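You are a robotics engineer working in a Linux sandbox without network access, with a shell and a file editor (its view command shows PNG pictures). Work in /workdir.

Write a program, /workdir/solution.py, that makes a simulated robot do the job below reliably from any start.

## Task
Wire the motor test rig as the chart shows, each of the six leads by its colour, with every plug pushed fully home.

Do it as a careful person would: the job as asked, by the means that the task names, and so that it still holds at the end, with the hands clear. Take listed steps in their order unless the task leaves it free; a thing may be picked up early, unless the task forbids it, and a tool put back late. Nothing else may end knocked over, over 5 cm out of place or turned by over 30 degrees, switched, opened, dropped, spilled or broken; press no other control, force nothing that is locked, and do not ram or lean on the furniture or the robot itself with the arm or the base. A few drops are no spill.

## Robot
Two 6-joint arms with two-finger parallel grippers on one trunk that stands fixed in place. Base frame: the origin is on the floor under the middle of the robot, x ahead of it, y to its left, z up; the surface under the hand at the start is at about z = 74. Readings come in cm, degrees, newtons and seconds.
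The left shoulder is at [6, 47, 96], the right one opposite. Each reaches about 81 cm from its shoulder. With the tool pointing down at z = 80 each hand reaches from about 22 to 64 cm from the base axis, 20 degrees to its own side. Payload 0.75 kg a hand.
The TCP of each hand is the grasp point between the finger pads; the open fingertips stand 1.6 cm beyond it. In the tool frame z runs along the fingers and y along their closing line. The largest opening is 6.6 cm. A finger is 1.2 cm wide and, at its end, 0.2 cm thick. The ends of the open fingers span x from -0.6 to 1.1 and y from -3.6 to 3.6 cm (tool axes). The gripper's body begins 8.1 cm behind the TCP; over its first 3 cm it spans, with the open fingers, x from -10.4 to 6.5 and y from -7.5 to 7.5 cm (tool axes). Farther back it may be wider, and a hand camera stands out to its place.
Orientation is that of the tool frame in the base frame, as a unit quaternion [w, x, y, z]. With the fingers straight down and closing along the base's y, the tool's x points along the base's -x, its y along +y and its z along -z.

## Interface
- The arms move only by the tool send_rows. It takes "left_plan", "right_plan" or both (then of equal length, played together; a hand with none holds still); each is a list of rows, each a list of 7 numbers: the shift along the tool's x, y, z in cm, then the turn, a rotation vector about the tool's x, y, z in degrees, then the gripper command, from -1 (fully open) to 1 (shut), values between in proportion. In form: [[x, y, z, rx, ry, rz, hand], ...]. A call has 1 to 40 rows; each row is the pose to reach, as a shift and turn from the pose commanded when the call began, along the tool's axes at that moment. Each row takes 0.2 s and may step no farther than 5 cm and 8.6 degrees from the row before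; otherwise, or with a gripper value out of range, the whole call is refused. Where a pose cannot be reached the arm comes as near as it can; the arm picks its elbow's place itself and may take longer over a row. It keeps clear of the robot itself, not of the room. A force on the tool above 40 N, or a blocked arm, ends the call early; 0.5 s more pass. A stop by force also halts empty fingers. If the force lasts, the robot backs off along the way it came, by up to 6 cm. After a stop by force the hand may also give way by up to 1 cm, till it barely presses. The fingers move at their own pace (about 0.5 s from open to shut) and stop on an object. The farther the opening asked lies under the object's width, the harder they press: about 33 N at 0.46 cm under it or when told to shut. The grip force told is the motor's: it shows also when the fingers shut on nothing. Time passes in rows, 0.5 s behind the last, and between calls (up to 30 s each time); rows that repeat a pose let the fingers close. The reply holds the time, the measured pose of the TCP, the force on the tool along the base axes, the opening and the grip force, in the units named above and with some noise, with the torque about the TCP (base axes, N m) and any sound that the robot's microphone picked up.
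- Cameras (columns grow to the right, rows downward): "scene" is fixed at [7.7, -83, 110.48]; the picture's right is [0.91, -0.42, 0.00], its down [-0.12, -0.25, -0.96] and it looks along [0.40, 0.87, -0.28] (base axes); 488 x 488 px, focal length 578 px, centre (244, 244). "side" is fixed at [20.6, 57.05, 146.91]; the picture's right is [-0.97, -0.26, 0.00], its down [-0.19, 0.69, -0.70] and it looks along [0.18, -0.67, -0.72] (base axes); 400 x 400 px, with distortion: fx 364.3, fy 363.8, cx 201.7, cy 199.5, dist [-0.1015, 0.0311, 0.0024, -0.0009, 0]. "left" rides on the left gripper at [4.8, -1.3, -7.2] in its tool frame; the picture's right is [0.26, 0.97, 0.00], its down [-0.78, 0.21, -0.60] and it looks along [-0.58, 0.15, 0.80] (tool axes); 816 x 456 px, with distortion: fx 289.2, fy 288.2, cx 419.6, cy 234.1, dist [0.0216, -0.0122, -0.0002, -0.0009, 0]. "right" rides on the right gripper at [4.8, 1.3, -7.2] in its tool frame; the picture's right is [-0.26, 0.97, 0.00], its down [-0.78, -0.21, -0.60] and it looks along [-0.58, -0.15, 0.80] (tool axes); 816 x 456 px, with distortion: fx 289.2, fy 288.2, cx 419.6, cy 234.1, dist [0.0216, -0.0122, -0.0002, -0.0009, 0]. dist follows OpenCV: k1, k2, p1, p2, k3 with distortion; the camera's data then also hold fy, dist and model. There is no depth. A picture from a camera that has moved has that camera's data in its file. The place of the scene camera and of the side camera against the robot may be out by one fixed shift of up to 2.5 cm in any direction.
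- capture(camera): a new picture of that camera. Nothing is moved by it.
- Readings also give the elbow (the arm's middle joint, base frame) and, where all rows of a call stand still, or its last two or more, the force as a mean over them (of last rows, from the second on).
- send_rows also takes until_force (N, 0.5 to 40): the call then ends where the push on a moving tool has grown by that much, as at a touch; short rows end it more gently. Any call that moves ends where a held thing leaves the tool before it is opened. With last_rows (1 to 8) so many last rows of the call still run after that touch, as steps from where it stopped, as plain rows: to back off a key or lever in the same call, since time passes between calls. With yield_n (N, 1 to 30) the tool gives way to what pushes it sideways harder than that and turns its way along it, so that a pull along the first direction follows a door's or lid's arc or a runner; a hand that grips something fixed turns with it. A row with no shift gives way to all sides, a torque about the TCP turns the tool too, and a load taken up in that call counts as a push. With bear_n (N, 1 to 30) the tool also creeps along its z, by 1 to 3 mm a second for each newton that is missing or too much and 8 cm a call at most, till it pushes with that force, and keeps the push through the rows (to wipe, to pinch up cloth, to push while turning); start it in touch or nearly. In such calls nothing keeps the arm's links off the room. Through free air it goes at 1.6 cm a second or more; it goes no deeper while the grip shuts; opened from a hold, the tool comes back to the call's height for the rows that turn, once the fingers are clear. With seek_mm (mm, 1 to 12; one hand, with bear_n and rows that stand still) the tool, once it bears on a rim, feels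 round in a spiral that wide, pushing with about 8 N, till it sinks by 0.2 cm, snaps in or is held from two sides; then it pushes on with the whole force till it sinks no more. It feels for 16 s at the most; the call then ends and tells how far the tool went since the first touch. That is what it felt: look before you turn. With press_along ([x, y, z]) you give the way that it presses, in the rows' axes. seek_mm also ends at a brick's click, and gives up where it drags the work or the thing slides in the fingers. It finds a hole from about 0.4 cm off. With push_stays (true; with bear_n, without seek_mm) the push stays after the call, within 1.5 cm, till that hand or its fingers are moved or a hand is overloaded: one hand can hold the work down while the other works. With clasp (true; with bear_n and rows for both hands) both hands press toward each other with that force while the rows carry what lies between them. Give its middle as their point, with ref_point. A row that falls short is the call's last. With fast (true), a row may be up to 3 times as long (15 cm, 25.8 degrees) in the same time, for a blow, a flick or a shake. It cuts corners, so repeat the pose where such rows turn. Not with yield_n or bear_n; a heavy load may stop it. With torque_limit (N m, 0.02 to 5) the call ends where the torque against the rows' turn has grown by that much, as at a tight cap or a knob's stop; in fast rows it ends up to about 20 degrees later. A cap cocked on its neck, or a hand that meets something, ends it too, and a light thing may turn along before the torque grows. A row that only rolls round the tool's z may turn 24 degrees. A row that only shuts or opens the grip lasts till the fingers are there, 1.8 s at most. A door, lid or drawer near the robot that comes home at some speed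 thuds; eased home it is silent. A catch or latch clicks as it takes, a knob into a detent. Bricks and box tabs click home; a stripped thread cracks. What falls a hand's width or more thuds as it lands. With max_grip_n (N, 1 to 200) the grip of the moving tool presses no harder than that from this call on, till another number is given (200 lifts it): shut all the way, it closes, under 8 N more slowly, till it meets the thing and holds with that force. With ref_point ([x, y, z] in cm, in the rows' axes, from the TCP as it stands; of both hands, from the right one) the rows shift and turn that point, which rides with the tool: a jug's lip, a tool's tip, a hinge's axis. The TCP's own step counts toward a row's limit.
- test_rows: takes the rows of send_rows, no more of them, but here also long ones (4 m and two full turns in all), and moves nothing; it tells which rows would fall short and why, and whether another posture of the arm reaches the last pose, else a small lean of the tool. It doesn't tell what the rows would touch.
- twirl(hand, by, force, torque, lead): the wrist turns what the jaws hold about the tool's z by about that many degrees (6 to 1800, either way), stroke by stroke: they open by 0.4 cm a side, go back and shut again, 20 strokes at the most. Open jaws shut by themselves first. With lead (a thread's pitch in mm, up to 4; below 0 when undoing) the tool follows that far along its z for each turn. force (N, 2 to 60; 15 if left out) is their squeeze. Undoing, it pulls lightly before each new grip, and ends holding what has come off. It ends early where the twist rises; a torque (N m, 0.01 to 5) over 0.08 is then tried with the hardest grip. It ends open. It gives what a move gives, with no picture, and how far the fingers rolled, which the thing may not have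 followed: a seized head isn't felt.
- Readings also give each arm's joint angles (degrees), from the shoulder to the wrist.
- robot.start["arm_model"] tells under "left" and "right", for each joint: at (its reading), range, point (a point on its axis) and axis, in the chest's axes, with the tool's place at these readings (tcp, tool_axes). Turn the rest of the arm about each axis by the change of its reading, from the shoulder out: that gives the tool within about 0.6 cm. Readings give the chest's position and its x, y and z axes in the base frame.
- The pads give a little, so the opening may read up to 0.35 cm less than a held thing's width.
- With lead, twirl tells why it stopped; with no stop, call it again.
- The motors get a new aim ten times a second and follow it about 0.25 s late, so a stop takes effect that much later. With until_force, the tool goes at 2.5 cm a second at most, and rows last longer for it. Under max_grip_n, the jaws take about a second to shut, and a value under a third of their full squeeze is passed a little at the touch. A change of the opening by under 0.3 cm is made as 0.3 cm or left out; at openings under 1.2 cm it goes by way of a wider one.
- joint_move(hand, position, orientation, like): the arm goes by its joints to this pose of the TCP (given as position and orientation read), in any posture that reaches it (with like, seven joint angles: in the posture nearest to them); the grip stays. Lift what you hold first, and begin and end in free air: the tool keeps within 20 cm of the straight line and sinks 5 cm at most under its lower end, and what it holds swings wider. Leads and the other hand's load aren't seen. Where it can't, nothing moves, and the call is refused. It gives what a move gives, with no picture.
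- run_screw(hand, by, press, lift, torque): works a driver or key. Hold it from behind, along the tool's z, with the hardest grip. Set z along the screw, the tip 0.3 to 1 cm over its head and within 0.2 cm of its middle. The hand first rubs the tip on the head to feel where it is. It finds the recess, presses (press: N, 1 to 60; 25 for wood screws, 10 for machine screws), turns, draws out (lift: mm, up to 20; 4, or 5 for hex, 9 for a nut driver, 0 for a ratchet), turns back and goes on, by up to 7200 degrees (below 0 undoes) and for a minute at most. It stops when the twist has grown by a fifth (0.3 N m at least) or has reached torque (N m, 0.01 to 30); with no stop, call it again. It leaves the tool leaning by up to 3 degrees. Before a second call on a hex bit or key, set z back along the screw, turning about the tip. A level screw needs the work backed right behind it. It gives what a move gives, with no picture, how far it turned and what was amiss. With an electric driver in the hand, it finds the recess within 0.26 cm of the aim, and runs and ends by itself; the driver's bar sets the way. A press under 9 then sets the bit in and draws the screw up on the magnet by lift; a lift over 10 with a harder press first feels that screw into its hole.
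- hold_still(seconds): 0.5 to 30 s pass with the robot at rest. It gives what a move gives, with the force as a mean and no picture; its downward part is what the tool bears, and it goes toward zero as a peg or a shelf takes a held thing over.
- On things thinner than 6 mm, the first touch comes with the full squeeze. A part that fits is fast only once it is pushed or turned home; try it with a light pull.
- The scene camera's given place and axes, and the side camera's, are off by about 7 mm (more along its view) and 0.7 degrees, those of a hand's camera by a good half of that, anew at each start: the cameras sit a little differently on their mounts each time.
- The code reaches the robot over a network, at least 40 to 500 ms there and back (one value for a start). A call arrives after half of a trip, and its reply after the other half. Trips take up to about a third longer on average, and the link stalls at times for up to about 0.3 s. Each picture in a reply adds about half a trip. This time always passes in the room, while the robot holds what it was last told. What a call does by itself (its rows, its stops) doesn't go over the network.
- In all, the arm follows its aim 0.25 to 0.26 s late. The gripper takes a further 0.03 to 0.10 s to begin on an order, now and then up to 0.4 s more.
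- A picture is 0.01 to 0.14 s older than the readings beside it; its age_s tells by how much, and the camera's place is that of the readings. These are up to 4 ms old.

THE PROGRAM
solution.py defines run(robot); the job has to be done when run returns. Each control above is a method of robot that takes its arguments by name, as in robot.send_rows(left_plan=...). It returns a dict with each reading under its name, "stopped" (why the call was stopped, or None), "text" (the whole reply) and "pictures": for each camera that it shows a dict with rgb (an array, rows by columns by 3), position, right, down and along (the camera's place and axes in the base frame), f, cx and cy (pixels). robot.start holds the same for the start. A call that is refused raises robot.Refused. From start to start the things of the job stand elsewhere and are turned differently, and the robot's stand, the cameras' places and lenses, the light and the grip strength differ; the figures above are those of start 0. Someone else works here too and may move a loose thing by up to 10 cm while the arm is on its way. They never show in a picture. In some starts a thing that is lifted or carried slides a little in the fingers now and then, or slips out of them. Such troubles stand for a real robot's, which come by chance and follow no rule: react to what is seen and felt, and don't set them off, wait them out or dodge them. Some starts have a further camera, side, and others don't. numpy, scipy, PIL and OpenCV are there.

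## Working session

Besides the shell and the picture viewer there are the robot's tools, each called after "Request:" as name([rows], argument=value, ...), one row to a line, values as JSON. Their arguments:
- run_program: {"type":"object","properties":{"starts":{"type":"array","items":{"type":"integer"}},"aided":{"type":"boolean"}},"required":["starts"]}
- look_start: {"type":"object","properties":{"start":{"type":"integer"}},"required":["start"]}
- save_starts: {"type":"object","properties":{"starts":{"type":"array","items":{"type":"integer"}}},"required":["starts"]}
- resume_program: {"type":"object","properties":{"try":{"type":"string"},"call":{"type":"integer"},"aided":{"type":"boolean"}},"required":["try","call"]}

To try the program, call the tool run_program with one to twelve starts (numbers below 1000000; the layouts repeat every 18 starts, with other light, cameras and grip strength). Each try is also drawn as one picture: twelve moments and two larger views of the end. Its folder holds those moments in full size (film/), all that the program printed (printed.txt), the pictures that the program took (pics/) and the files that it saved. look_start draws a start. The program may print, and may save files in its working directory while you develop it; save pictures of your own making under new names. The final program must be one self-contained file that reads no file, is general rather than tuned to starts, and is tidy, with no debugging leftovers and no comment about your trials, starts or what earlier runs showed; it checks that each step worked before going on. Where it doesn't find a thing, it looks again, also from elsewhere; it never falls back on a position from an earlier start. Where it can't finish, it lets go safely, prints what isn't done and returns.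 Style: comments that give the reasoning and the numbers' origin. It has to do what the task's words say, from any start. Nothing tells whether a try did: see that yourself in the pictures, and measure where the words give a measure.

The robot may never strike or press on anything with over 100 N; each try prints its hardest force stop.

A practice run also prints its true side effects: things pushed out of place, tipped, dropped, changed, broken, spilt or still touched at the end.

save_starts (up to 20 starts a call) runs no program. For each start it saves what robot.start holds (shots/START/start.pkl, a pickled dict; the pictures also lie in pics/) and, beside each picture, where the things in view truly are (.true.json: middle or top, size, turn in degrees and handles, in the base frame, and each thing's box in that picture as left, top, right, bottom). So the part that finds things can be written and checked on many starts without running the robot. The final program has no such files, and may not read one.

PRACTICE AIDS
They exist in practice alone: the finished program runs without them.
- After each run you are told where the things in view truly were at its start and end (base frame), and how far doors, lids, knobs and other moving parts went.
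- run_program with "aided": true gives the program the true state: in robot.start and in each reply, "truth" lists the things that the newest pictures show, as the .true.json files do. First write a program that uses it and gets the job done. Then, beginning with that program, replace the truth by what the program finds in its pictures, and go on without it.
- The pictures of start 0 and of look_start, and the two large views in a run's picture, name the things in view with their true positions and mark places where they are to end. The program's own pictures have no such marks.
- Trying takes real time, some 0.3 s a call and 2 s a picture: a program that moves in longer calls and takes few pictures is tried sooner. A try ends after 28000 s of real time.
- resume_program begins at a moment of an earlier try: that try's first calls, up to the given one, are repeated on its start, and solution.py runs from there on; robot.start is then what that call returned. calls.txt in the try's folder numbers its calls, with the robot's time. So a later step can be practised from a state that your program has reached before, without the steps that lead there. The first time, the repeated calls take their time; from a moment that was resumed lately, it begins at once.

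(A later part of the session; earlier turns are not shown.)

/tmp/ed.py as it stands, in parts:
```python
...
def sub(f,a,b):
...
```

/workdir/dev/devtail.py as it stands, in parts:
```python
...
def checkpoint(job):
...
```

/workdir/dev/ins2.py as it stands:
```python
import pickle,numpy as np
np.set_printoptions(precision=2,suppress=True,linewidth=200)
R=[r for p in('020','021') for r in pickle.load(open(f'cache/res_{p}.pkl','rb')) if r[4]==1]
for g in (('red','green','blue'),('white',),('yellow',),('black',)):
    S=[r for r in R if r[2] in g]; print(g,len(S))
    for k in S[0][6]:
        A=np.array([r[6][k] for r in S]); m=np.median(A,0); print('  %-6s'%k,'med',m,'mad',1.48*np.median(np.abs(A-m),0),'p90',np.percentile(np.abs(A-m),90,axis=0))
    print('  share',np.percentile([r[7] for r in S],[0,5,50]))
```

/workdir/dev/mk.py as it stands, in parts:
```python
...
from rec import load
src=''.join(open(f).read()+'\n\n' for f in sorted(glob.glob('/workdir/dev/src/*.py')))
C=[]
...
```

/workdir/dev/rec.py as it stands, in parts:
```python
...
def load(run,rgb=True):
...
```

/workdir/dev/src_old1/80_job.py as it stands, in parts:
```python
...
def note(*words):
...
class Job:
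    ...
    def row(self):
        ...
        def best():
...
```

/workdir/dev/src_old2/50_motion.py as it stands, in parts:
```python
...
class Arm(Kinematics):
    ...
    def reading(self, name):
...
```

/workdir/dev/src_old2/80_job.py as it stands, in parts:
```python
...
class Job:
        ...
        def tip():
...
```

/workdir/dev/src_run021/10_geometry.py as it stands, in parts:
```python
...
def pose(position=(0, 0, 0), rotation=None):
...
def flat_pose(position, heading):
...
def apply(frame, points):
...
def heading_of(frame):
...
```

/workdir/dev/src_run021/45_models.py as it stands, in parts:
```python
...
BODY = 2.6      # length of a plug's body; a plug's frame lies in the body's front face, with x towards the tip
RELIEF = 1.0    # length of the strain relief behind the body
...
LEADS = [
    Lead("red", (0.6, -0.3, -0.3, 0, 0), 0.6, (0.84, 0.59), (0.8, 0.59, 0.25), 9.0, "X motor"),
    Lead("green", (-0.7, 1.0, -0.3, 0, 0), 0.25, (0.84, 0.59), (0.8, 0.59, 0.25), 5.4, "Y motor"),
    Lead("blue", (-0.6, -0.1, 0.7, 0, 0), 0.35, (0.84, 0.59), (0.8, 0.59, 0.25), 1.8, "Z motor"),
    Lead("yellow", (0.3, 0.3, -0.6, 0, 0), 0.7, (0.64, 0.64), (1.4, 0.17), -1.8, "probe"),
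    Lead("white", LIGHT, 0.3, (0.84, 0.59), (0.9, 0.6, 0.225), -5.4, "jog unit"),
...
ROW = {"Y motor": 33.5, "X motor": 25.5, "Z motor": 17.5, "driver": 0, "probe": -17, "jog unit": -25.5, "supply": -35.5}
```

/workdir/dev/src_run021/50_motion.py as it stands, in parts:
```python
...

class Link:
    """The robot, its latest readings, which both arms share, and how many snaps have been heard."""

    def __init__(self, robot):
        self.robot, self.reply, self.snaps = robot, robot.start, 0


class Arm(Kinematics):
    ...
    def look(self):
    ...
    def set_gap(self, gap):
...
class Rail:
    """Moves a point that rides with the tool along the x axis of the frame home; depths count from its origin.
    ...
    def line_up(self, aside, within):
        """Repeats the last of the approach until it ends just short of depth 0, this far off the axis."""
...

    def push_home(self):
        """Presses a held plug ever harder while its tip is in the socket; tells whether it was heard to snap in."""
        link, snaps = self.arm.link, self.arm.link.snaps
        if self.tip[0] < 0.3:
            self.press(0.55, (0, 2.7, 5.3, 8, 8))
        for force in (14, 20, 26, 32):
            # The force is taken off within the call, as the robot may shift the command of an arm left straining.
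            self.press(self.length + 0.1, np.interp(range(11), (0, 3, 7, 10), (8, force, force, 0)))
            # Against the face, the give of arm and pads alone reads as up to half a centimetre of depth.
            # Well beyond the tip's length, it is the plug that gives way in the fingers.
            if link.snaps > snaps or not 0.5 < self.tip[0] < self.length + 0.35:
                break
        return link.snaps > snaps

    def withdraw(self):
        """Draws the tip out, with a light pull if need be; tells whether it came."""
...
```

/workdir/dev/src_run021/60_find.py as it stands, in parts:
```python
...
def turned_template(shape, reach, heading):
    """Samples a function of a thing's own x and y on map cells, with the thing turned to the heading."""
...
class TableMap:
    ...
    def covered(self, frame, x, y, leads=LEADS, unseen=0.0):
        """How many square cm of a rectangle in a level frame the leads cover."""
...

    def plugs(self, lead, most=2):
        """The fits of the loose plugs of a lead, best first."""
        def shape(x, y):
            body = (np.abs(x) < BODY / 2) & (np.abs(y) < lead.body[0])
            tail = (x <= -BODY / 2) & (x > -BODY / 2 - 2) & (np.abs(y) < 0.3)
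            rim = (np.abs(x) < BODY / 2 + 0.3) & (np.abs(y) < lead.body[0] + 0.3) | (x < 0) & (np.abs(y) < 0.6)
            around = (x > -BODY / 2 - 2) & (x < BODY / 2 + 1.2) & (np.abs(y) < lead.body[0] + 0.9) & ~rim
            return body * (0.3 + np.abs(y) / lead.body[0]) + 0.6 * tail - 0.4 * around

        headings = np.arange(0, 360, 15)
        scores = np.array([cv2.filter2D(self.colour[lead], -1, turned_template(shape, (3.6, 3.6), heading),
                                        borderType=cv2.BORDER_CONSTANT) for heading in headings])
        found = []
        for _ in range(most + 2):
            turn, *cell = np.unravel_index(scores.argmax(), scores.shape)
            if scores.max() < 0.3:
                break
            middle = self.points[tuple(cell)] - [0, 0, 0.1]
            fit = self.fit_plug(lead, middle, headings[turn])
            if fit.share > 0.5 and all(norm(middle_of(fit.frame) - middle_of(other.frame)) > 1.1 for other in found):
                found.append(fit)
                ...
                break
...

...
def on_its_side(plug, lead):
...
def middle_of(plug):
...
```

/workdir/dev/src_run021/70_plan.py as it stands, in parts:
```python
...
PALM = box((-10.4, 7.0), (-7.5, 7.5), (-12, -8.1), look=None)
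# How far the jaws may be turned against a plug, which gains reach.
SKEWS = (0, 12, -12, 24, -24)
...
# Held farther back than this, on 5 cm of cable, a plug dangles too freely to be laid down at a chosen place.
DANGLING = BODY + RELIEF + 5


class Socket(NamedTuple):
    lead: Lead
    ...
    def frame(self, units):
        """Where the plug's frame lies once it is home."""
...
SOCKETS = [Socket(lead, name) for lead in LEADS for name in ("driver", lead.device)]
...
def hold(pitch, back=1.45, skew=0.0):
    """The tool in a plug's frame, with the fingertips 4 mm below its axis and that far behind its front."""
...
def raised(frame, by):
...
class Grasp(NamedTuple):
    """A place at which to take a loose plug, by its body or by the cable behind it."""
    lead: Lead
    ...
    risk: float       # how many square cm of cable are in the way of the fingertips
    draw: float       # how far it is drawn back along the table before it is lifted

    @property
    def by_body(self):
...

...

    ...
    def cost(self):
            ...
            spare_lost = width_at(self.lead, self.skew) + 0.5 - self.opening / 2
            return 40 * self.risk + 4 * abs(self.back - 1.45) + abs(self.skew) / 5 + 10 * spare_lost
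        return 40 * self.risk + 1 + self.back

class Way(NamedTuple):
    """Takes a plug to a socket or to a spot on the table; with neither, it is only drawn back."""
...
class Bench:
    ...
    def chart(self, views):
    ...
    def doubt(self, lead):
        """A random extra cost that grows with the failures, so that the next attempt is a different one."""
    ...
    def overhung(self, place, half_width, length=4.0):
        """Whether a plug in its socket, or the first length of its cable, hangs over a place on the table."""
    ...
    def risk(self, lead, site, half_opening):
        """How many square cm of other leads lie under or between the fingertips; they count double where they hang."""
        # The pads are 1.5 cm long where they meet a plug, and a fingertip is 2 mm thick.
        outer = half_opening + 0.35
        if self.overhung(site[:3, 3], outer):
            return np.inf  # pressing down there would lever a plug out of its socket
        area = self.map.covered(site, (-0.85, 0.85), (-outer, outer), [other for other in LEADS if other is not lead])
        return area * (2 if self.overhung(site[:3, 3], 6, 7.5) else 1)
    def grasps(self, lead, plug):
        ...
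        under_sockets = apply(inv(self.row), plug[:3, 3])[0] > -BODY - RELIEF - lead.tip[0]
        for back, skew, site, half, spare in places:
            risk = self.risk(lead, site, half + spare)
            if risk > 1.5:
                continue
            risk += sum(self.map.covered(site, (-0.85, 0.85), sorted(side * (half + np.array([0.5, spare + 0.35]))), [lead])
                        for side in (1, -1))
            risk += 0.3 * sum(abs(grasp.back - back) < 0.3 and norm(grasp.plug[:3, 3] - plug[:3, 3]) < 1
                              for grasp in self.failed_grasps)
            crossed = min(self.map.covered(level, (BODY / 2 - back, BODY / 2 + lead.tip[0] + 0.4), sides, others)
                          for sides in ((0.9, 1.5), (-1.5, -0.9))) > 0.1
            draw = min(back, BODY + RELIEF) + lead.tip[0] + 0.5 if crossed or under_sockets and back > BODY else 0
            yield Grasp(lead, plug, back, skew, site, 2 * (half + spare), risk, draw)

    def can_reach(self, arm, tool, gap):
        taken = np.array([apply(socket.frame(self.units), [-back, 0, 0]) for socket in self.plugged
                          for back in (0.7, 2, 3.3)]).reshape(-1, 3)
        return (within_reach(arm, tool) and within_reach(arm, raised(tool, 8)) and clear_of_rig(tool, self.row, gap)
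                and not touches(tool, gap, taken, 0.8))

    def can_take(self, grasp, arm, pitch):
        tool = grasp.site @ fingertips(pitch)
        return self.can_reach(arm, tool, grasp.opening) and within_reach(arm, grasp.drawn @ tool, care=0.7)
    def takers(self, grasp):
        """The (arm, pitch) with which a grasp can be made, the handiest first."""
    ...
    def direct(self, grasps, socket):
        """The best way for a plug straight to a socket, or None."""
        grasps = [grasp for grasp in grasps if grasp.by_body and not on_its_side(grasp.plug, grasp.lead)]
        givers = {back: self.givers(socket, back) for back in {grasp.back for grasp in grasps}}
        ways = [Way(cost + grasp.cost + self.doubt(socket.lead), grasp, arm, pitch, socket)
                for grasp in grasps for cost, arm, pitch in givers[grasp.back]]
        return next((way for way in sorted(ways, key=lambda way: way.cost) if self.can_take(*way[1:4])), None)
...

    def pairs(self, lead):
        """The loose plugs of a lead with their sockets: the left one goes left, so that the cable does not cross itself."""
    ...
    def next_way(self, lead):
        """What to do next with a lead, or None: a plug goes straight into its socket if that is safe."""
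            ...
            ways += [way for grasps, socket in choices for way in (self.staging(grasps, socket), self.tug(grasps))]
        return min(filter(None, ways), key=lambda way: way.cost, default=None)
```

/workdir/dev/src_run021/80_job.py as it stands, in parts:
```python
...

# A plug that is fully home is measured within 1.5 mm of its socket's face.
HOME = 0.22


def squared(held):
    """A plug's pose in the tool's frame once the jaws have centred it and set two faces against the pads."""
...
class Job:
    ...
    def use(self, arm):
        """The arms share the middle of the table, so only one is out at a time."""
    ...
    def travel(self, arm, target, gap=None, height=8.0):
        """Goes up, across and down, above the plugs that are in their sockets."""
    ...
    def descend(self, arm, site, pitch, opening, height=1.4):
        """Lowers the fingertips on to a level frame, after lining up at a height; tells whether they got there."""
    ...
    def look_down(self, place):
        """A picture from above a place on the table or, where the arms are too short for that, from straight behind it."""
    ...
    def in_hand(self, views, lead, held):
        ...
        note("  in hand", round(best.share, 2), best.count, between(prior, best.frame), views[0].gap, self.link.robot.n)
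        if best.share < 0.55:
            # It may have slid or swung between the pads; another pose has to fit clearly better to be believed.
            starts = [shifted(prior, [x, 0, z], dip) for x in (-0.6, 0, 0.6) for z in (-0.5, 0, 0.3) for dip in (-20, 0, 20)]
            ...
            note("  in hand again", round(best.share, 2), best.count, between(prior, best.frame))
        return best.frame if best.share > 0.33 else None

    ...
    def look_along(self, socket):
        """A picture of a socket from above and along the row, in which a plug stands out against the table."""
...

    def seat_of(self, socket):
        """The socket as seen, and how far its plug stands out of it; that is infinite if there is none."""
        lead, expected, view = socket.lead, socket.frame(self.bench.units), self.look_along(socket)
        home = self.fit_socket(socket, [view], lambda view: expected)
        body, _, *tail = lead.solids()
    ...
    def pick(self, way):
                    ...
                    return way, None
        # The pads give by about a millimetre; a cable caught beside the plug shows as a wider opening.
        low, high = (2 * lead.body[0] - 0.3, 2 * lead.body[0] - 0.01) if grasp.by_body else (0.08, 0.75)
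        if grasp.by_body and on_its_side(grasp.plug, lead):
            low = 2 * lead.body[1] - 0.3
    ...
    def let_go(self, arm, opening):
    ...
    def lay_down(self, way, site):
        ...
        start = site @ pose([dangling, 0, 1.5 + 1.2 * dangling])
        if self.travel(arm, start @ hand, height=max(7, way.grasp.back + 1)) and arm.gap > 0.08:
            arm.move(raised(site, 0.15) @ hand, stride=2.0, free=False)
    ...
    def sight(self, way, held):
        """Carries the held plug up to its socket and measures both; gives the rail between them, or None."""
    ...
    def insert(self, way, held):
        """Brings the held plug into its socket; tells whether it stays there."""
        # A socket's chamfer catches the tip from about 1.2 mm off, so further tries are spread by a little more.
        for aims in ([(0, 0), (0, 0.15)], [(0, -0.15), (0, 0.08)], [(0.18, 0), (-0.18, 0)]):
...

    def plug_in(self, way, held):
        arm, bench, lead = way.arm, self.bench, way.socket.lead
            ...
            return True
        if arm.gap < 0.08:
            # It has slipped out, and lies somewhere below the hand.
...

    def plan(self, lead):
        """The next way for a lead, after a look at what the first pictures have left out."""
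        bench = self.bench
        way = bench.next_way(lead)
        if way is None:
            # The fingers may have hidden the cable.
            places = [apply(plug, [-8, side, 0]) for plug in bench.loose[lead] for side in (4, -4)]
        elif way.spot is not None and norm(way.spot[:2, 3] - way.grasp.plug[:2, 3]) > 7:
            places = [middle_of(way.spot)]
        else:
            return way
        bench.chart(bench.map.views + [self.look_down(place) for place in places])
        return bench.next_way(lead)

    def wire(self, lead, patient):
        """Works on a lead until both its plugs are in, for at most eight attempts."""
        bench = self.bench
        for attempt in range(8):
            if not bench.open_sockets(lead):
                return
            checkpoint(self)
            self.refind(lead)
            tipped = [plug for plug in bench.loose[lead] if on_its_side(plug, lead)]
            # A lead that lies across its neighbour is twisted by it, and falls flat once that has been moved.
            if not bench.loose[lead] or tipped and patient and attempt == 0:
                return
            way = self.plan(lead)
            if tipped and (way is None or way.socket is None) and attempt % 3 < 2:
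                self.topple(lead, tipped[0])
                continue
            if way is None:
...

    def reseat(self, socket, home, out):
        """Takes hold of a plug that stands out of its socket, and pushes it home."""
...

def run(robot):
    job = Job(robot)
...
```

```bash
cd /workdir/dev; python - <<'E'
import glob,re,collections,numpy as np
for d in sorted(glob.glob('/workdir/runs/02[01]*')):
    t=open(d+'/log.txt').read().split('\n'); row=[]; cur=None
    for l in t:
        m=re.match(r'(\w+) -> .* back ([\d.]+) .*risk ([\d.]+)',l)
        if m: cur=(m[1],float(m[2]),float(m[3]))
        m=re.match(r'  shut ([\d.]+)',l)
        if m and cur[1]<2.6:
            g=float(m[1])-(1.28 if cur[0] in('yellow','black') else 1.68)
            if abs(g)<0.5: row.append(f'{g*100:.0f}'+(f'({cur[2]})' if cur[2]>0.03 else ''))
    print(d[-7:],' '.join(row))
E
python - <<'E'
import sys; sys.path.insert(0,'/workdir/dev')
import rec
d,L=rec.load('020_start58'); print([(n,r.get('heard')) for n,(_,_,r) in enumerate(L) if r.get('heard')])
E
```

```text
start54 -8 -8 -10 -8 -8 -8 -10 -8 -8 -8 -8 -8 -8 -8
start55 -9 -9 -9 -9 -9 -9 -8 -11 -9 -9 -9 -8 -11
start58 -10 -10 -10 -10 -8 -8 -10 -10 -8 -10 -8 -10
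start59 -9 -9 -9 -9 -9 -9 -9 -9 -9 -9 -9 -9
start60 -8 -8 -8 -8 -8 -8 -8 -10 -10 -10 -10 -8(0.37) -8
start61 -9 -9 -9 -6 -9 -9 -9 -9 -9 -9 -9 -9
start62 -8 -8 -8 -8 -5 -8 -6 -6 -8 -8(0.04) -6 -6
start65 -10 -10 -10 -8 -10 -10 -10 -10 -10 -10 -10 -10
start66 -9 -9 -9 -9 -9 -9 -9 -9 -9 -9 -9 -9 -9
start68 -10 -10 -10 -10 -10 -10 -9 -9 -10 -10 -9 -9
start70 -8 -8 -8 -8 -8 -8 -11 -11 -8 -8 -7 -11
start71 -9 -9 -9 -8 -9 -9 -9 -10 -10 -9 -9 -10 -8
start56 -10 -8 -10 -8 -10 -10 -8 -9 -10 -10 -10 -10 -10
start57 -8 -8 -6 -11 -11 -8 -11(0.3) -10 -10 -11 -11 -10 -10
start63 -10 -10 -8 -8 -8 -10 -10 -8 -11 -11 -10 -10 -8 -8 -9 -11
start64 -10 -10 -10 -10 -10 -10 -10 -10 -10 -9 -10 -10
start67 -9 -11 -11(0.39) -9 -11 -6 -9 -9 -9 -11 -9 -9
start69 -9 -3(0.6) -9 -9 -9 -9 -9 -9 -8 -9 -9 -8 -8
start72 -9 -10 -9 -9 -9 -9 -9 -9 -9 -9 -9 -9
start74 -10 -10 -10 -10 -10 -10 -7 -10 -10 -10 -10 -10 -10
start75 -10 -10 -10 -8 -10 -10 -8(0.18) -10 -10 -10 -8 -9 -9
start78 -11 -11 -11 -11 -11 -8 -11 -10 -10 -10 -10 -11(0.23) -11 -8(1.31) -10
start81 -10 -10 -7 -10 -7 -10 -10 -10 -10 -10 -10 -7 -10
start85 -10 -10 -3(0.27) -10 -10 -9 -9 -10 -10 -9 -9
[(71, 'snap'), (94, 'snap'), (118, 'snap'), (153, 'snap'), (175, 'snap'), (198, 'snap'), (225, 'snap'), (250, 'snap'), (273, 'snap'), (301, 'snap'), (324, 'snap'), (347, 'snap')]
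```

```bash
cd /workdir/dev; python - <<'E'
import glob,re,collections,numpy as np,rec
G=[]
for d in sorted(glob.glob('/workdir/runs/0[12]*')):
    try: t=open(d+'/log.txt').read().split('\n')
    except: continue
    for i,l in enumerate(t):
        m=re.match(r'(\w+) -> .* back ([\d.]+) .*risk ([\d.]+).* call (\d+)',l)
        if m: cur=(m[1],float(m[2]),float(m[3]),m[4])
        m=re.match(r'  shut ([\d.]+)',l)
        if m and cur[1]>4.5: G.append((float(m[1]),d[-11:],cur))
print(sorted(g[0] for g in G)); print([g for g in G if g[0]<0.1])
for r in ('021_start74',):
    d,L=rec.load(r); print([(n,x['right_finger_gap']) for n,(_,_,x) in enumerate(L) if x.get('right_finger_gap',9)<0.15])
E
python pv.py 021_start72 a 3 0.75 233-258
```

```text
Traceback (most recent call last):
  File "<stdin>", line 10, in <module>
NameError: name 'cur' is not defined. Did you mean: 'chr'?
Traceback (most recent call last):
  File "/workdir/dev/pv.py", line 11, in <module>
    for a in sys.argv[5:]: want|=set(range(*map(int,a.split(':')))) if ':' in a else {int(a)}
                                                                                      ~~~^^^
ValueError: invalid literal for int() with base 10: '233-258'
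```

View /workdir/v/a.png

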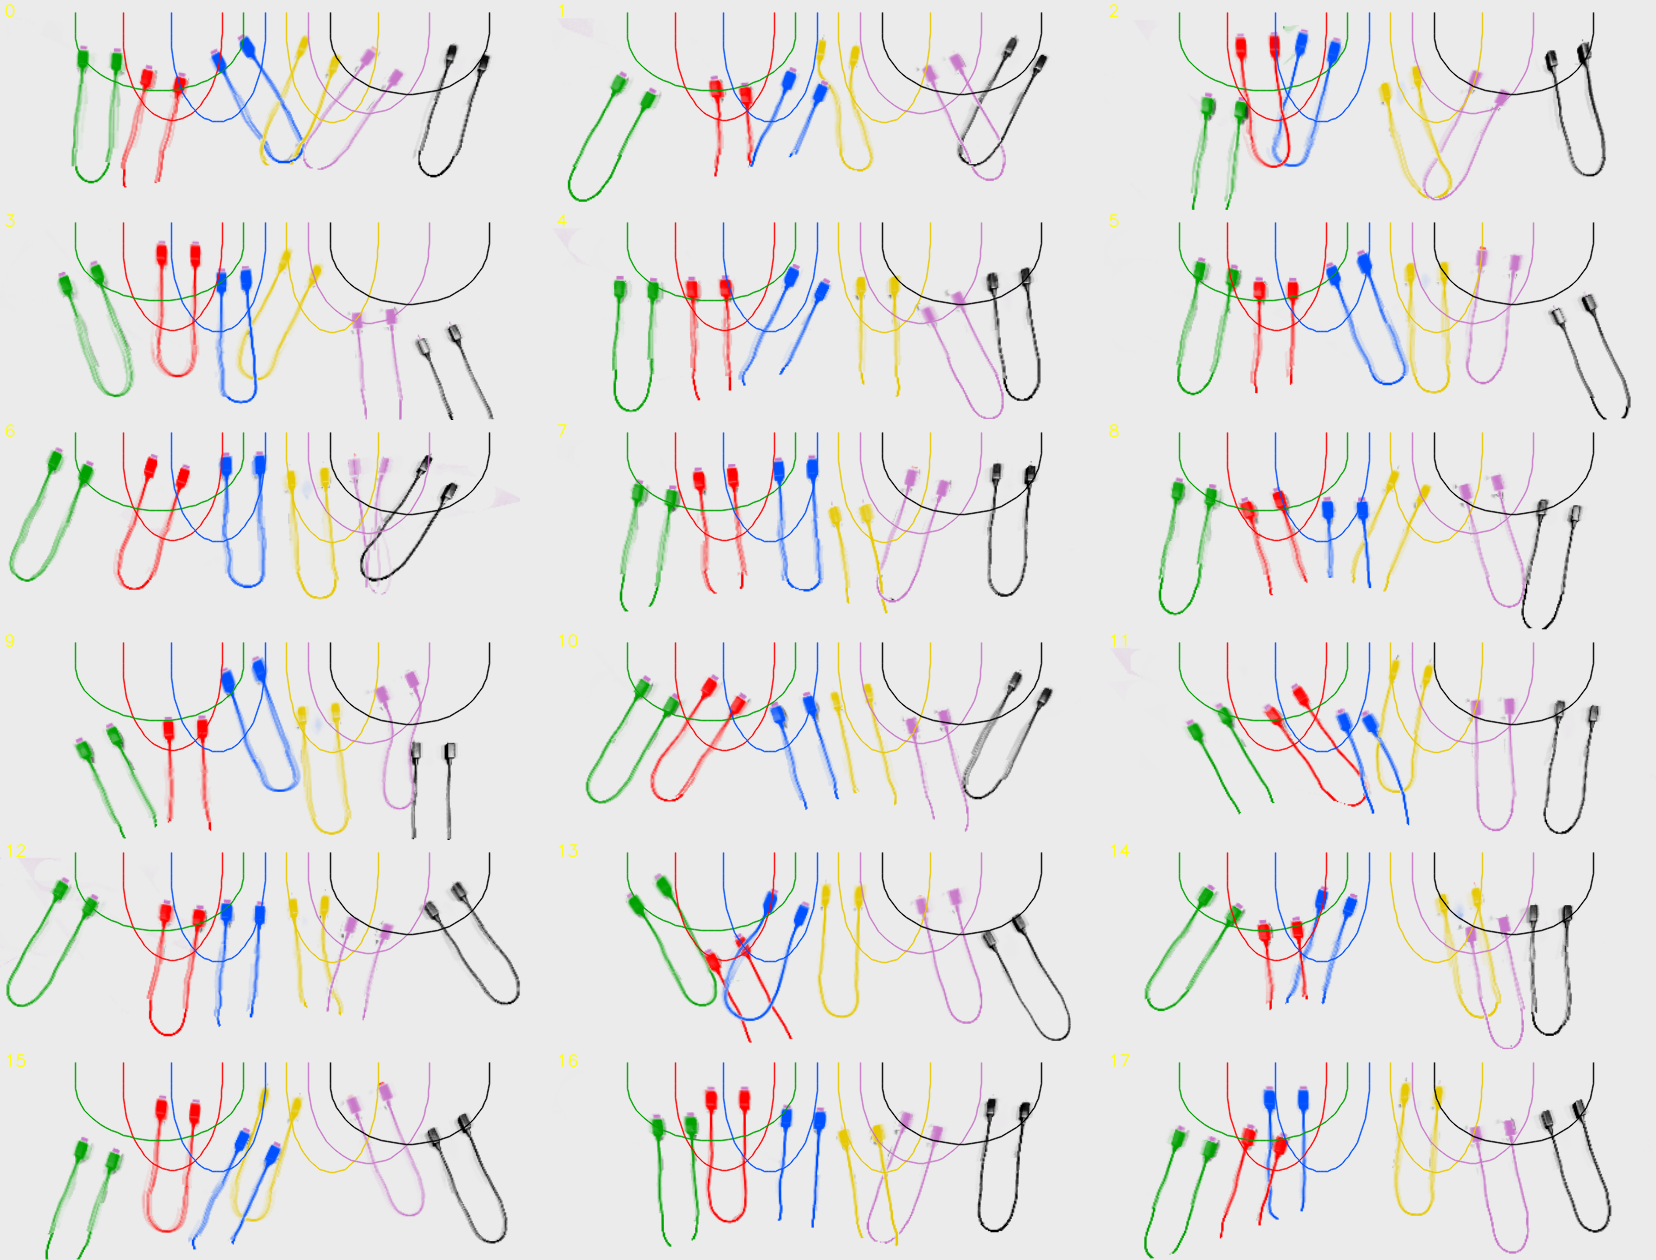

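```bash
cd /workdir/dev; export OMP_NUM_THREADS=1; python - <<'E'
import glob,re,collections,numpy as np,rec
G=[]
for d in sorted(glob.glob('/workdir/runs/0[12]*')):
    try: t=open(d+'/log.txt').read().split('\n')
    except: continue
    cur=None
    for i,l in enumerate(t):
        m=re.match(r'(\w+) -> .* back ([\d.]+) .*risk ([\d.]+).* call (\d+)',l)
        if m: cur=(m[1],float(m[2]),float(m[3]),m[4])
        m=re.match(r'  shut ([\d.]+)',l)
        if m and cur and cur[1]>4.5: G.append((float(m[1]),d[-11:],cur))
print(sorted(g[0] for g in G)); print([g for g in G if g[0]<0.1])
for r in ('021_start74',):
    d,L=rec.load(r); print([(n,x['right_finger_gap']) for n,(_,_,x) in enumerate(L) if x.get('right_finger_gap',9)<0.15])
E
python pv.py 021_start72 b 2 0.8 233:250
```

```text
[0.0, 0.06, 0.06, 0.12, 0.13, 0.17, 0.17, 0.17, 0.17, 0.18, 0.18, 0.19, 0.19, 0.19, 0.19, 0.19, 0.19, 0.2, 0.2, 0.2, 0.2, 0.22, 0.22, 0.22, 0.22, 0.22, 0.22, 0.23, 0.23, 0.23, 0.23, 0.23, 0.23, 0.23, 0.23, 0.24, 0.25, 0.25, 0.26, 0.26, 0.26, 0.27, 0.27, 0.29, 0.29, 0.29, 0.29, 0.31, 0.38, 0.7]
[(0.0, '015_start31', ('red', 6.1, 0.0, '146')), (0.06, '021_start72', ('yellow', 11.1, 0.0, '239')), (0.06, '021_start72', ('yellow', 11.6, 0.0, '251'))]
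[(304, 0.0), (305, 0.0), (306, 0.0), (307, 0.0), (308, 0.0), (309, 0.0)]
```

View /workdir/v/b.png

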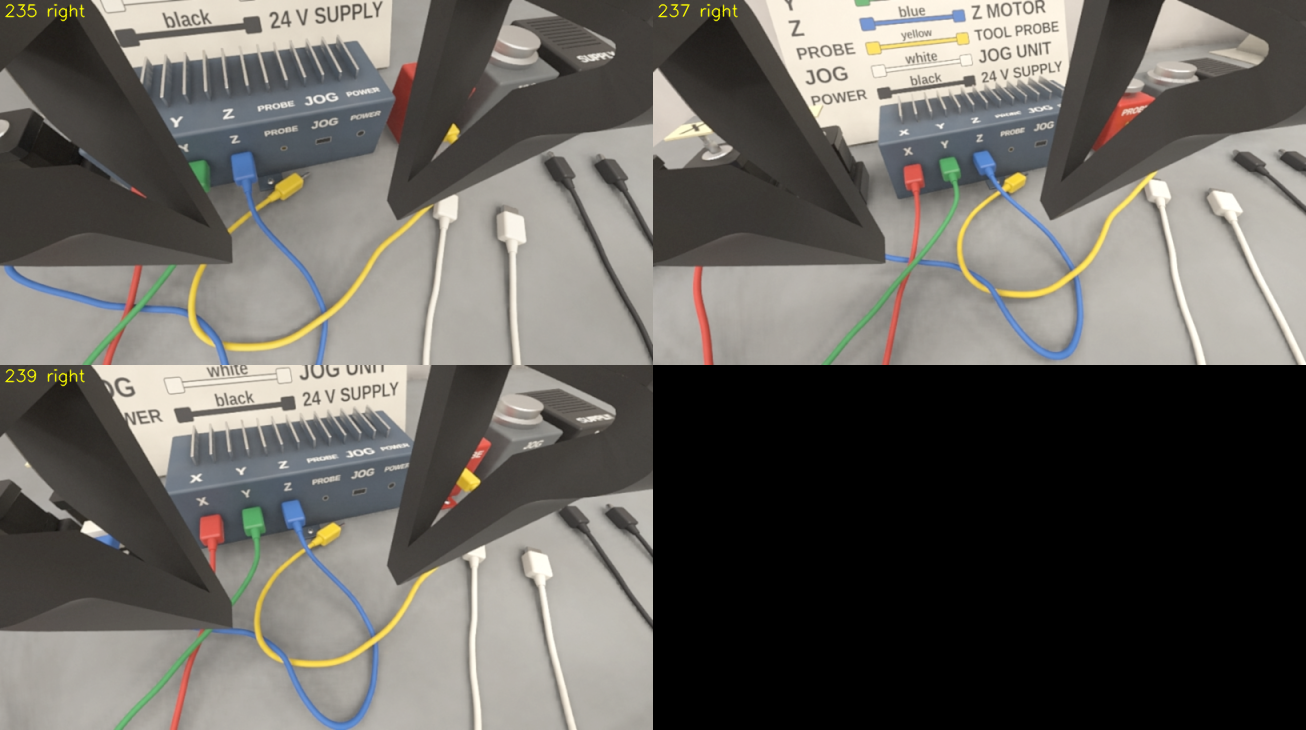

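```bash
cd /workdir/dev; export OMP_NUM_THREADS=1; cat > /tmp/e1.py <<'E'
exec(open('/tmp/ed.py').read())
P='70_plan.py'; J='80_job.py'; F='60_find.py'
sub(P,'''DANGLING = BODY + RELIEF + 5
''','''DANGLING = BODY + RELIEF + 5
# Fingertips this far above the table pass over a cable, and still hold a plug well enough to move it aside.
SKIM = 0.55
''')
sub(P,'''    draw: float       # how far it is drawn back along the table before it is lifted
''','''    draw: float       # how far it is drawn back along the table before it is lifted
    skims: bool = False  # whether the fingertips take only the upper half of the body
''')
sub(P,'''+ abs(self.skew) / 5 + 10 * spare_lost
''','''+ abs(self.skew) / 5 + 10 * spare_lost + 5 * self.skims
''')
old=open('/workdir/dev/src/'+P).read()
a=old.index("        for back, skew, site, half, spare in places:\n"); b=old.index("    def can_reach(")
new='''        for back, skew, site, half, spare in places:
            risk = self.risk(lead, site, half + spare)
            risk += sum(self.map.covered(site, PAD, sorted(side * (half + np.array([0.5, spare + 0.35]))), [lead])
                        for side in (1, -1))
            crossed = min(self.map.covered(level, (BODY / 2 - back, BODY / 2 + lead.tip[0] + 0.4), sides, others)
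                          for sides in ((0.9, 1.5), (-1.5, -0.9))) > 0.1
            draw = min(back, BODY + RELIEF) + lead.tip[0] + 0.5 if crossed or under_sockets and back > BODY else 0
            grasps = [Grasp(lead, plug, back, skew, site, 2 * (half + spare), risk, draw)]
            if back < BODY and not self.overhung(site[:3, 3], 6, 7.5):
                # Only a cable that runs over the plug, or over another cable, lies high enough to be caught.
                on_top = self.map.covered(site, PAD, (0.3 - lead.body[0], lead.body[0] - 0.3), others)
                grasps.append(grasps[0]._replace(site=raised(site, SKIM - 0.2), risk=0.15 * risk + 2 * on_top, skims=True))
            yield from (self.discounted(grasp) for grasp in grasps if grasp.risk < 1.5)

    def discounted(self, grasp):
        """The grasp with its risk raised for each time that much the same one has failed."""
        failures = sum(abs(failed.back - grasp.back) < 0.3 and failed.skims == grasp.skims
                       and norm((failed.plug - grasp.plug)[:3, 3]) < 1 for failed in self.failed_grasps)
        return grasp._replace(risk=grasp.risk + 0.3 * failures)

'''
open('/workdir/dev/src/'+P,'w').write(old[:a]+new+old[b:])
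sub(P,'''        # The pads are 1.5 cm long where they meet a plug, and a fingertip is 2 mm thick.
        outer = half_opening + 0.35
''','''        outer = half_opening + 0.35  # a fingertip is 2 mm thick
''')
sub(P,"self.map.covered(site, (-0.85, 0.85), (-outer, outer),","self.map.covered(site, PAD, (-outer, outer),")
sub(P,'''# How far the jaws may be turned against a plug''','''# The pads are 1.5 cm long where they meet a plug; this is their extent with a millimetre to spare.
PAD = (-0.85, 0.85)
# How far the jaws may be turned against a plug''')
sub(P,'''        grasps = [grasp for grasp in grasps if grasp.by_body and not on_its_side(grasp.plug, grasp.lead)]
        givers = {back: self.givers(socket, back) for back in {grasp.back for grasp in grasps}}
        ways = [Way(cost + grasp.cost + self.doubt(socket.lead), grasp, arm, pitch, socket)
''','''        grasps = [grasp for grasp in grasps if grasp.by_body and not grasp.skims and not on_its_side(grasp.plug, grasp.lead)]
        givers = {back: self.givers(socket, back) for back in {grasp.back for grasp in grasps}}
        # A cable caught beside the plug would be carried on to the rig, so here the risk counts double.
        ways = [Way(cost + grasp.cost + 40 * grasp.risk + self.doubt(socket.lead), grasp, arm, pitch, socket)
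''')
sub(P,'''    def pairs(self, lead):''','''    def haul(self, lead):
        """The best way to fetch out a plug that is hidden or out of reach, by any piece of its cable, or None."""
        anchors = [socket.frame(self.units)[:3, 3] for socket in self.plugged if socket.lead is lead]
        ways = []
        for site in self.map.pieces(lead):
            place = site[:3, 3] = [*site[:2, 3], self.table]
            # Swung round towards straight before its plugged end, the cable cannot become any tauter.
            spans = [norm(place - anchor) for anchor in anchors]
            goal = anchors[0] - min(spans[0], 16) * self.row[:3, 0] if anchors else place - 10 * self.row[:3, 0]
            back = (place - goal)[:2]
            skew = heading_of(site) - np.degrees(np.arctan2(back[1], back[0]))
            grasp = self.discounted(Grasp(lead, site, DANGLING, skew, site, 1.6, self.risk(lead, site, 0.8), min(8, norm(back))))
            if min(spans, default=12) >= 12 and grasp.draw > 4 and grasp.risk < 1:
                cost = 40 + 40 * grasp.risk - apply(inv(self.row), place)[0] - grasp.draw + self.doubt(lead)
                ways += [Way(cost, grasp, *taker) for taker in self.takers(grasp)[:1]]
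        return min(ways, key=lambda way: way.cost, default=None)

    def pairs(self, lead):''')
sub(P,'''        return min(filter(None, ways), key=lambda way: way.cost, default=None)
''','''        # Moving one plug tends to push the other one forward, so the one nearer the rig goes first.
        return min(filter(None, ways), key=lambda way: way.cost - 0.6 * apply(inv(self.row), way.grasp.plug[:3, 3])[0],
                   default=None)
''')
sub(F,'''    def plugs(self, lead, most=2):''','''    def pieces(self, lead):
        """Level frames along a lead's cable, about a centimetre apart, wherever it lies straight and by itself."""
        def shape(x, y):
            return (np.abs(x) < 1.5) * (1.0 * (np.abs(y) < 0.15) - 0.5 * (np.abs(np.abs(y) - 0.7) < 0.25))

        headings = np.arange(-82.5, 90, 15)
        scores = np.array([cv2.filter2D(self.colour[lead], -1, turned_template(shape, (2, 2), heading),
                                        borderType=cv2.BORDER_CONSTANT) for heading in headings])
        while scores.max() > 0.5:
            turn, *cell = np.unravel_index(scores.argmax(), scores.shape)
            yield flat_pose(self.points[tuple(cell)], headings[turn])
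            scores[:, norm(self.points - self.points[tuple(cell)], axis=2) < 1] = 0

    def plugs(self, lead, most=2):''')
sub(J,'''        # The pads give by about a millimetre; a cable caught beside the plug shows as a wider opening.
        low, high = (2 * lead.body[0] - 0.3, 2 * lead.body[0] - 0.01) if grasp.by_body else (0.08, 0.75)
''','''        # The pads give by 0.5 to 1.1 mm on a plug, and by less if a cable is caught beside it.
        low, high = (2 * lead.body[0] - 0.3, 2 * lead.body[0] - 0.04) if grasp.by_body else (EMPTY, 0.75)
''')
s=open('/workdir/dev/src/'+J).read().replace('arm.gap > 0.08','arm.gap > EMPTY').replace('arm.gap < 0.08','arm.gap < EMPTY'); open('/workdir/dev/src/'+J,'w').write(s)
E
python /tmp/e1.py; grep -n "EMPTY" src/*
```

```text
src/80_job.py:196:        low, high = (2 * lead.body[0] - 0.3, 2 * lead.body[0] - 0.04) if grasp.by_body else (EMPTY, 0.75)
src/80_job.py:220:        if self.travel(arm, start @ hand, height=max(7, way.grasp.back + 1)) and arm.gap > EMPTY:
src/80_job.py:302:        if arm.gap < EMPTY:
```

```bash
cd /workdir/dev; export OMP_NUM_THREADS=1; python ins2.py; for r in 020 021; do for d in /workdir/runs/$r*; do python lg.py $(basename $d); done; done | grep " W" | sed -E 's/^(@[0-9]+ [a-z]+).*\| ([a-zA-Z ]+ [RL][0-9]+)[^|]*\|/\1 \2/' | cut -c1-260
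```

```text
('red', 'green', 'blue') 140
  prior  med [ 0.1  -0.   -0.09  0.  ] mad [0.08 0.04 0.06 0.  ] p90 [0.17 0.06 0.1  0.  ]
  two    med [ 0.13  0.   -0.02 -0.14] mad [0.06 0.03 0.04 0.52] p90 [0.11 0.06 0.07 2.25]
  now    med [ 0.13  0.01 -0.01 -0.28] mad [0.06 0.04 0.04 0.57] p90 [0.11 0.07 0.07 2.  ]
  t2     med [ 0.13  0.01 -0.03 -0.  ] mad [0.06 0.04 0.06 0.6 ] p90 [0.12 0.07 0.13 2.81]
  t1     med [ 0.13  0.01 -0.03 -0.05] mad [0.06 0.04 0.06 0.56] p90 [0.13 0.06 0.13 1.82]
  t2tip1 med [ 0.13  0.01 -0.02 -0.09] mad [0.06 0.03 0.04 0.47] p90 [0.11 0.06 0.06 1.02]
  t4notip med [ 0.11  0.   -0.01  0.05] mad [0.06 0.03 0.04 0.63] p90 [0.1  0.06 0.07 1.69]
  share [0.72 0.79 0.96]
('white',) 47
  prior  med [-0.03  0.02 -0.03 -0.  ] mad [0.08 0.03 0.07 0.  ] p90 [0.14 0.05 0.14 0.  ]
  two    med [ 0.01  0.01 -0.    0.55] mad [0.07 0.03 0.05 1.84] p90 [0.1  0.05 0.17 3.55]
  now    med [0.01 0.02 0.02 0.38] mad [0.08 0.04 0.04 2.27] p90 [0.11 0.05 0.15 3.82]
  t2     med [0.   0.02 0.02 0.16] mad [0.09 0.03 0.04 1.73] p90 [0.11 0.06 0.13 2.97]
  t1     med [0.   0.02 0.01 0.11] mad [0.09 0.03 0.06 1.02] p90 [0.15 0.06 0.15 1.96]
  t2tip1 med [ 0.01  0.02  0.03 -0.63] mad [0.09 0.03 0.04 2.44] p90 [0.12 0.05 0.1  2.36]
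  t4notip med [ 0.02  0.02  0.03 -1.02] mad [0.08 0.03 0.05 2.82] p90 [0.12 0.05 0.12 2.82]
  share [0.61 0.62 0.77]
('yellow',) 47
  prior  med [ 0.01  0.   -0.07  0.  ] mad [0.05 0.02 0.05 0.  ] p90 [0.1  0.04 0.09 0.  ]
  two    med [ 0.1   0.01  0.02 -1.01] mad [0.05 0.02 0.05 0.78] p90 [0.08 0.05 0.08 1.65]
  now    med [ 0.12  0.01  0.02 -1.43] mad [0.05 0.03 0.05 0.6 ] p90 [0.08 0.06 0.09 1.96]
  t2     med [ 0.09  0.01  0.02 -0.99] mad [0.04 0.03 0.05 0.65] p90 [0.08 0.05 0.08 1.55]
  t1     med [ 0.08  0.01  0.01 -0.72] mad [0.04 0.03 0.05 0.5 ] p90 [0.08 0.05 0.08 0.96]
  t2tip1 med [ 0.09  0.01  0.02 -1.02] mad [0.04 0.02 0.05 0.63] p90 [0.08 0.05 0.08 1.63]
  t4notip med [ 0.11  0.01  0.02 -1.37] mad [0.05 0.02 0.05 0.57] p90 [0.08 0.05 0.08 2.  ]
  share [0.76 0.8  0.86]
('black',) 49
  prior  med [ 0.05  0.01 -0.08  0.  ] mad [0.05 0.03 0.05 0.  ] p90 [0.15 0.05 0.1  0.  ]
  two    med [ 0.08  0.   -0.02 -0.2 ] mad [0.04 0.03 0.02 1.6 ] p90 [0.12 0.04 0.05 4.05]
  now    med [ 0.08  0.   -0.01 -0.17] mad [0.06 0.03 0.02 1.84] p90 [0.15 0.04 0.05 4.  ]
  t2     med [ 0.07  0.01 -0.02 -0.05] mad [0.04 0.03 0.03 0.83] p90 [0.14 0.05 0.06 2.63]
  t1     med [ 0.08  0.   -0.03 -0.03] mad [0.04 0.03 0.04 0.4 ] p90 [0.14 0.05 0.08 1.32]
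  t2tip1 med [ 0.08  0.01 -0.02 -0.12] mad [0.04 0.03 0.03 0.8 ] p90 [0.13 0.04 0.06 2.29]
  t4notip med [ 0.09  0.01 -0.01 -0.34] mad [0.03 0.03 0.03 1.17] p90 [0.09 0.05 0.05 3.5 ]
  share [0.57 0.62 0.68]
@122 red driver L30 h0.77. g1.59 i0.69 a0.7 s0.83 A.. 8:0.08 STOP 140 stopped in row 5 (left hand): the force on the tool passed its limit at 40 N (the readings are from after the stop); the commanded pose is now the measured one 14:0.13 W A. 8:0.25 14:0.9* 0:
@398 white9(48,-38 160°) NO WAY white
@70 blue Z motor L30 h0.82..... g1.59 i0.61 a0.6 s0.79 A..... 8:0.16 14:0.42 0:0.38 W A..... 8:0.04 14:0.63* 0:0.6
@290 white driver R20 h0.85. g1.58 i0.44 a0.46 s0.83 A.. 8:0.24 14:0.4 W A.... 8:0.34 14:0.76*
@311 white jog unit R20 h0.91.... g1.58 i0.59 a0.6 s0.8 A..... 8:0.1 14:0.38 W A..... 8:0.13 14:0.43 W i0.45 AGAIN0.83(-0.37,0.56,-22.04) awkward 10.330332442596784 [ 7.04 42.06 79.15  0.59 60.12  6.67] False FAILED insert
@355 white jog unit R20 h0.85. g1.58 i0.61 a0.69 s0.74 A..... 8:0.24 14:0.5 W A.. 8:0.05 14:0.26 W i0.86 awkward 11.358664343692368 [ 7.35 40.07 82.56 -0.23 56.1   7.42] False FAILED insert
@166 green Y motor L30 h0.83... g1.58 i0.64 a0.64 s0.82 A.... 8:0.19 14:0.44 W A..... 8:0.27 14:0.47 W i0.66 a0.66 s0.64 A..... 8:0.5 14:0.93*
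@156 green3(54,20 107°) NO WAY green
@317 green3(54,20 107°) NO WAY green
@354 green3(54,20 106°) NO WAY green
@390 green3(54,20 106°) NO WAY green
```

```bash
cd /workdir/dev; export OMP_NUM_THREADS=1; cat > /tmp/e2.py <<'E'
exec(open('/tmp/ed.py').read())
J='80_job.py'; M='50_motion.py'
sub(J,'''# A plug that is fully home is measured within 1.5 mm of its socket's face.
HOME = 0.22
''','''# A plug that is fully home is measured within 0.7 mm of its socket's face. A cable that brushes it can make it
# creep out by a millimetre or two, though it stays behind its catch.
SNUG, LOOSE = 0.08, 0.2
# The opening reads 0 with nothing between the pads, and 0.6 mm or more with a cable.
EMPTY = 0.03
# The wider a lead's span, the later its turn: its cable then comes to lie on other cables and not on loose plugs.
# Each side of the driver is worked on by itself.
ORDER = sorted(LEADS, key=lambda lead: (lead.port < 0, abs(ROW[lead.device] - lead.port)))
''')
sub(J,"        if best.share < 0.55:\n            # It may have slid","        if best.share < 0.63:\n            # It may have slid")
sub(J,"best.share > 0.33 else None","best.share > 0.4 else None")
s=open('/workdir/dev/src/'+J).read()
a=s.index("        # A socket's chamfer catches"); b=s.index("    def plug_in(")
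s=s[:a]+'''        # A socket's chamfer catches the tip from about 1.2 mm off, so further tries are spread by as much.
        # A push beside the socket swings the plug between the pads, so it is measured anew each time.
        for aside in ((0, 0), (0, 0.1), (0, -0.12), (0.15, 0.05), (-0.15, 0.05)):
            rail = self.sight(way, squared(held))
            if rail is None:
                return False
            note("  aim", aside)
            if rail.line_up(aside, (0.2, 0.05, 0.05)) and rail.push_home() or not rail.withdraw():
                return True
            held = rail.held
        return False

'''+s[b:]
a=s.index("    def plan(self, lead):"); b=s.index("    def wire(self")
s=s[:a]+'''    def plan(self, lead):
        """The next way for a lead, after a look at what the first pictures have left out, or None."""
        bench = self.bench
        way = bench.next_way(lead)
        if way is None or way.grasp.risk > 0.5:
            # The fingers may have hidden the cable.
            places = [apply(plug, [-8, side, 0]) for plug in bench.loose[lead] for side in (4, -4)]
        elif way.spot is not None and norm(way.spot[:2, 3] - way.grasp.plug[:2, 3]) > 7:
            places = [middle_of(way.spot)]
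        else:
            return way
        bench.chart(bench.map.views + [self.look_down(place) for place in places])
        way = bench.next_way(lead)
        if way is None or way.grasp.risk > 0.5:
            way = min(filter(None, [way, self.plan_haul(lead)]), key=lambda way: way.cost, default=None)
        return way

    def plan_haul(self, lead):
        """Looks for a piece of a lead's cable that lies free, and then again from straight above it."""
        bench = self.bench
        low, high = sorted([lead.port, ROW[lead.device]])
        places = [apply(bench.row, [-12, along, 0]) for along in np.arange(low - 4, high + 9, 8)]
        bench.chart(bench.map.views + [self.look_down(place) for place in places])
        way = bench.haul(lead)
        if way is None:
            return None
        bench.chart([self.look_down(way.grasp.site[:3, 3])])
        return bench.haul(lead, near=way.grasp.site[:3, 3])

'''+s[b:]
a=s.index("    def reseat(self"); b=s.index("def run(robot)")
s=s[:a]+'''    def reseat(self, socket, out):
        """Takes hold of a plug that stands out of its socket, and pushes it home."""
        lead, home = socket.lead, socket.frame(self.bench.units)
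        opening, behind = 2 * lead.body[0] + 0.9, pose([-out, 0, 0])
        for _, arm, pitch in sorted(self.bench.givers(socket), key=lambda giver: giver[0])[:1]:
            self.use(arm)
            if not self.travel(arm, raised(home, 3.5) @ behind @ hold(pitch), opening + 0.6):
                return
            # Measured again from here, where the arm's errors are the same as in the grasp.
            home, _ = self.seat_of(socket, arm.look())
            if self.descend(arm, home @ behind @ pose([-1.45, 0, -0.4]), pitch, opening):
                arm.set_gap(0)
                note("  reseat", lead.name, socket.unit, arm.gap)
                # A plug that is still behind its catch has only friction to overcome, and will not snap.
                rail = Rail(arm, home, inv(arm.tool) @ home @ behind, lead.tip[0])
                rail.push_home(FORCES if out > LOOSE else FORCES[:1])
            self.let_go(arm, opening)

    def inspect(self):
        """How far each plug stands out of its socket; the work on one lead may have loosened another."""
        bench = self.bench
        sockets = sorted(SOCKETS, key=lambda socket: socket.frame(bench.units)[1, 3])
        outs = {socket: self.seat_of(socket, self.look_along(socket))[1] for socket in sockets}
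        bench.plugged = {socket for socket in sockets if outs[socket] < np.inf}
        return outs

    def wire_all(self):
        """Works until a look at all sockets finds nothing to do; gives those whose plugs are not home."""
        for lead in ORDER:
            self.wire(lead, patient=True)
        pushes = Counter()
        for _ in range(5):
            for lead in ORDER:
                self.wire(lead, patient=False)
            checkpoint(self)
            outs = self.inspect()
            # Where a taut cable keeps drawing a plug back against its catch, more pushing gains nothing.
            amiss = [socket for socket, out in outs.items() if out > min(SNUG + 0.04 * pushes[socket], LOOSE)]
            if not amiss:
                return []
            for socket in amiss:
                if socket in self.bench.plugged:
                    self.reseat(socket, outs[socket])
            pushes.update(amiss)
        return [socket for socket, out in self.inspect().items() if out > LOOSE]


'''+s[b:]
open('/workdir/dev/src/'+J,'w').write(s)
sub(J,'''    def seat_of(self, socket):
        """The socket as seen, and how far its plug stands out of it; that is infinite if there is none."""
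        lead, expected, view = socket.lead, socket.frame(self.bench.units), self.look_along(socket)
''','''    def seat_of(self, socket, view):
        """The socket as seen, and how far its plug stands out of it; that is infinite if there is none."""
        lead, expected = socket.lead, socket.frame(self.bench.units)
''')
sub(J,'''            if not bench.loose[lead] or tipped and patient and attempt == 0:
''','''            if patient and (not bench.loose[lead] or tipped and attempt == 0):
''')
sub(M,'''    def push_home(self):''','''    def push_home(self, forces=FORCES):''')
sub(M,"for force in (14, 20, 26, 32):","for force in forces:")
sub(M,'''class Link:''','''# The pushes with which a plug is tried, in newtons; the joints' friction adds up to ten more to the reading.
FORCES = (14, 20, 26, 32)


class Link:''')
P='70_plan.py'
sub(P,"    def haul(self, lead):","    def haul(self, lead, near=None):")
sub(P,'''            place = site[:3, 3] = [*site[:2, 3], self.table]
''','''            site = raised(site, self.table - site[2, 3])
            place = site[:3, 3]
            if near is not None and norm(place - near) > 3:
                continue
''')
E
python /tmp/e2.py; sed -n '/def refind/,/def close_look/p' src/80_job.py | head -5; python - <<'E'
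import sys; sys.path.insert(0,'/workdir/dev')
from lib import *
print([l.name for l in ORDER])
E
```

```text
    def refind(self, lead):
        """Looks for a lead's loose plugs, first where they last lay and then ever farther from there."""
        bench, missing = self.bench, len(self.bench.open_sockets(lead))
        places = [middle_of(plug) for plug in bench.loose[lead]] or [apply(bench.row, [-12, 2.5 * lead.port, 0])]
        last = np.mean(places, axis=0)
['blue', 'red', 'green', 'yellow', 'white', 'black']
```

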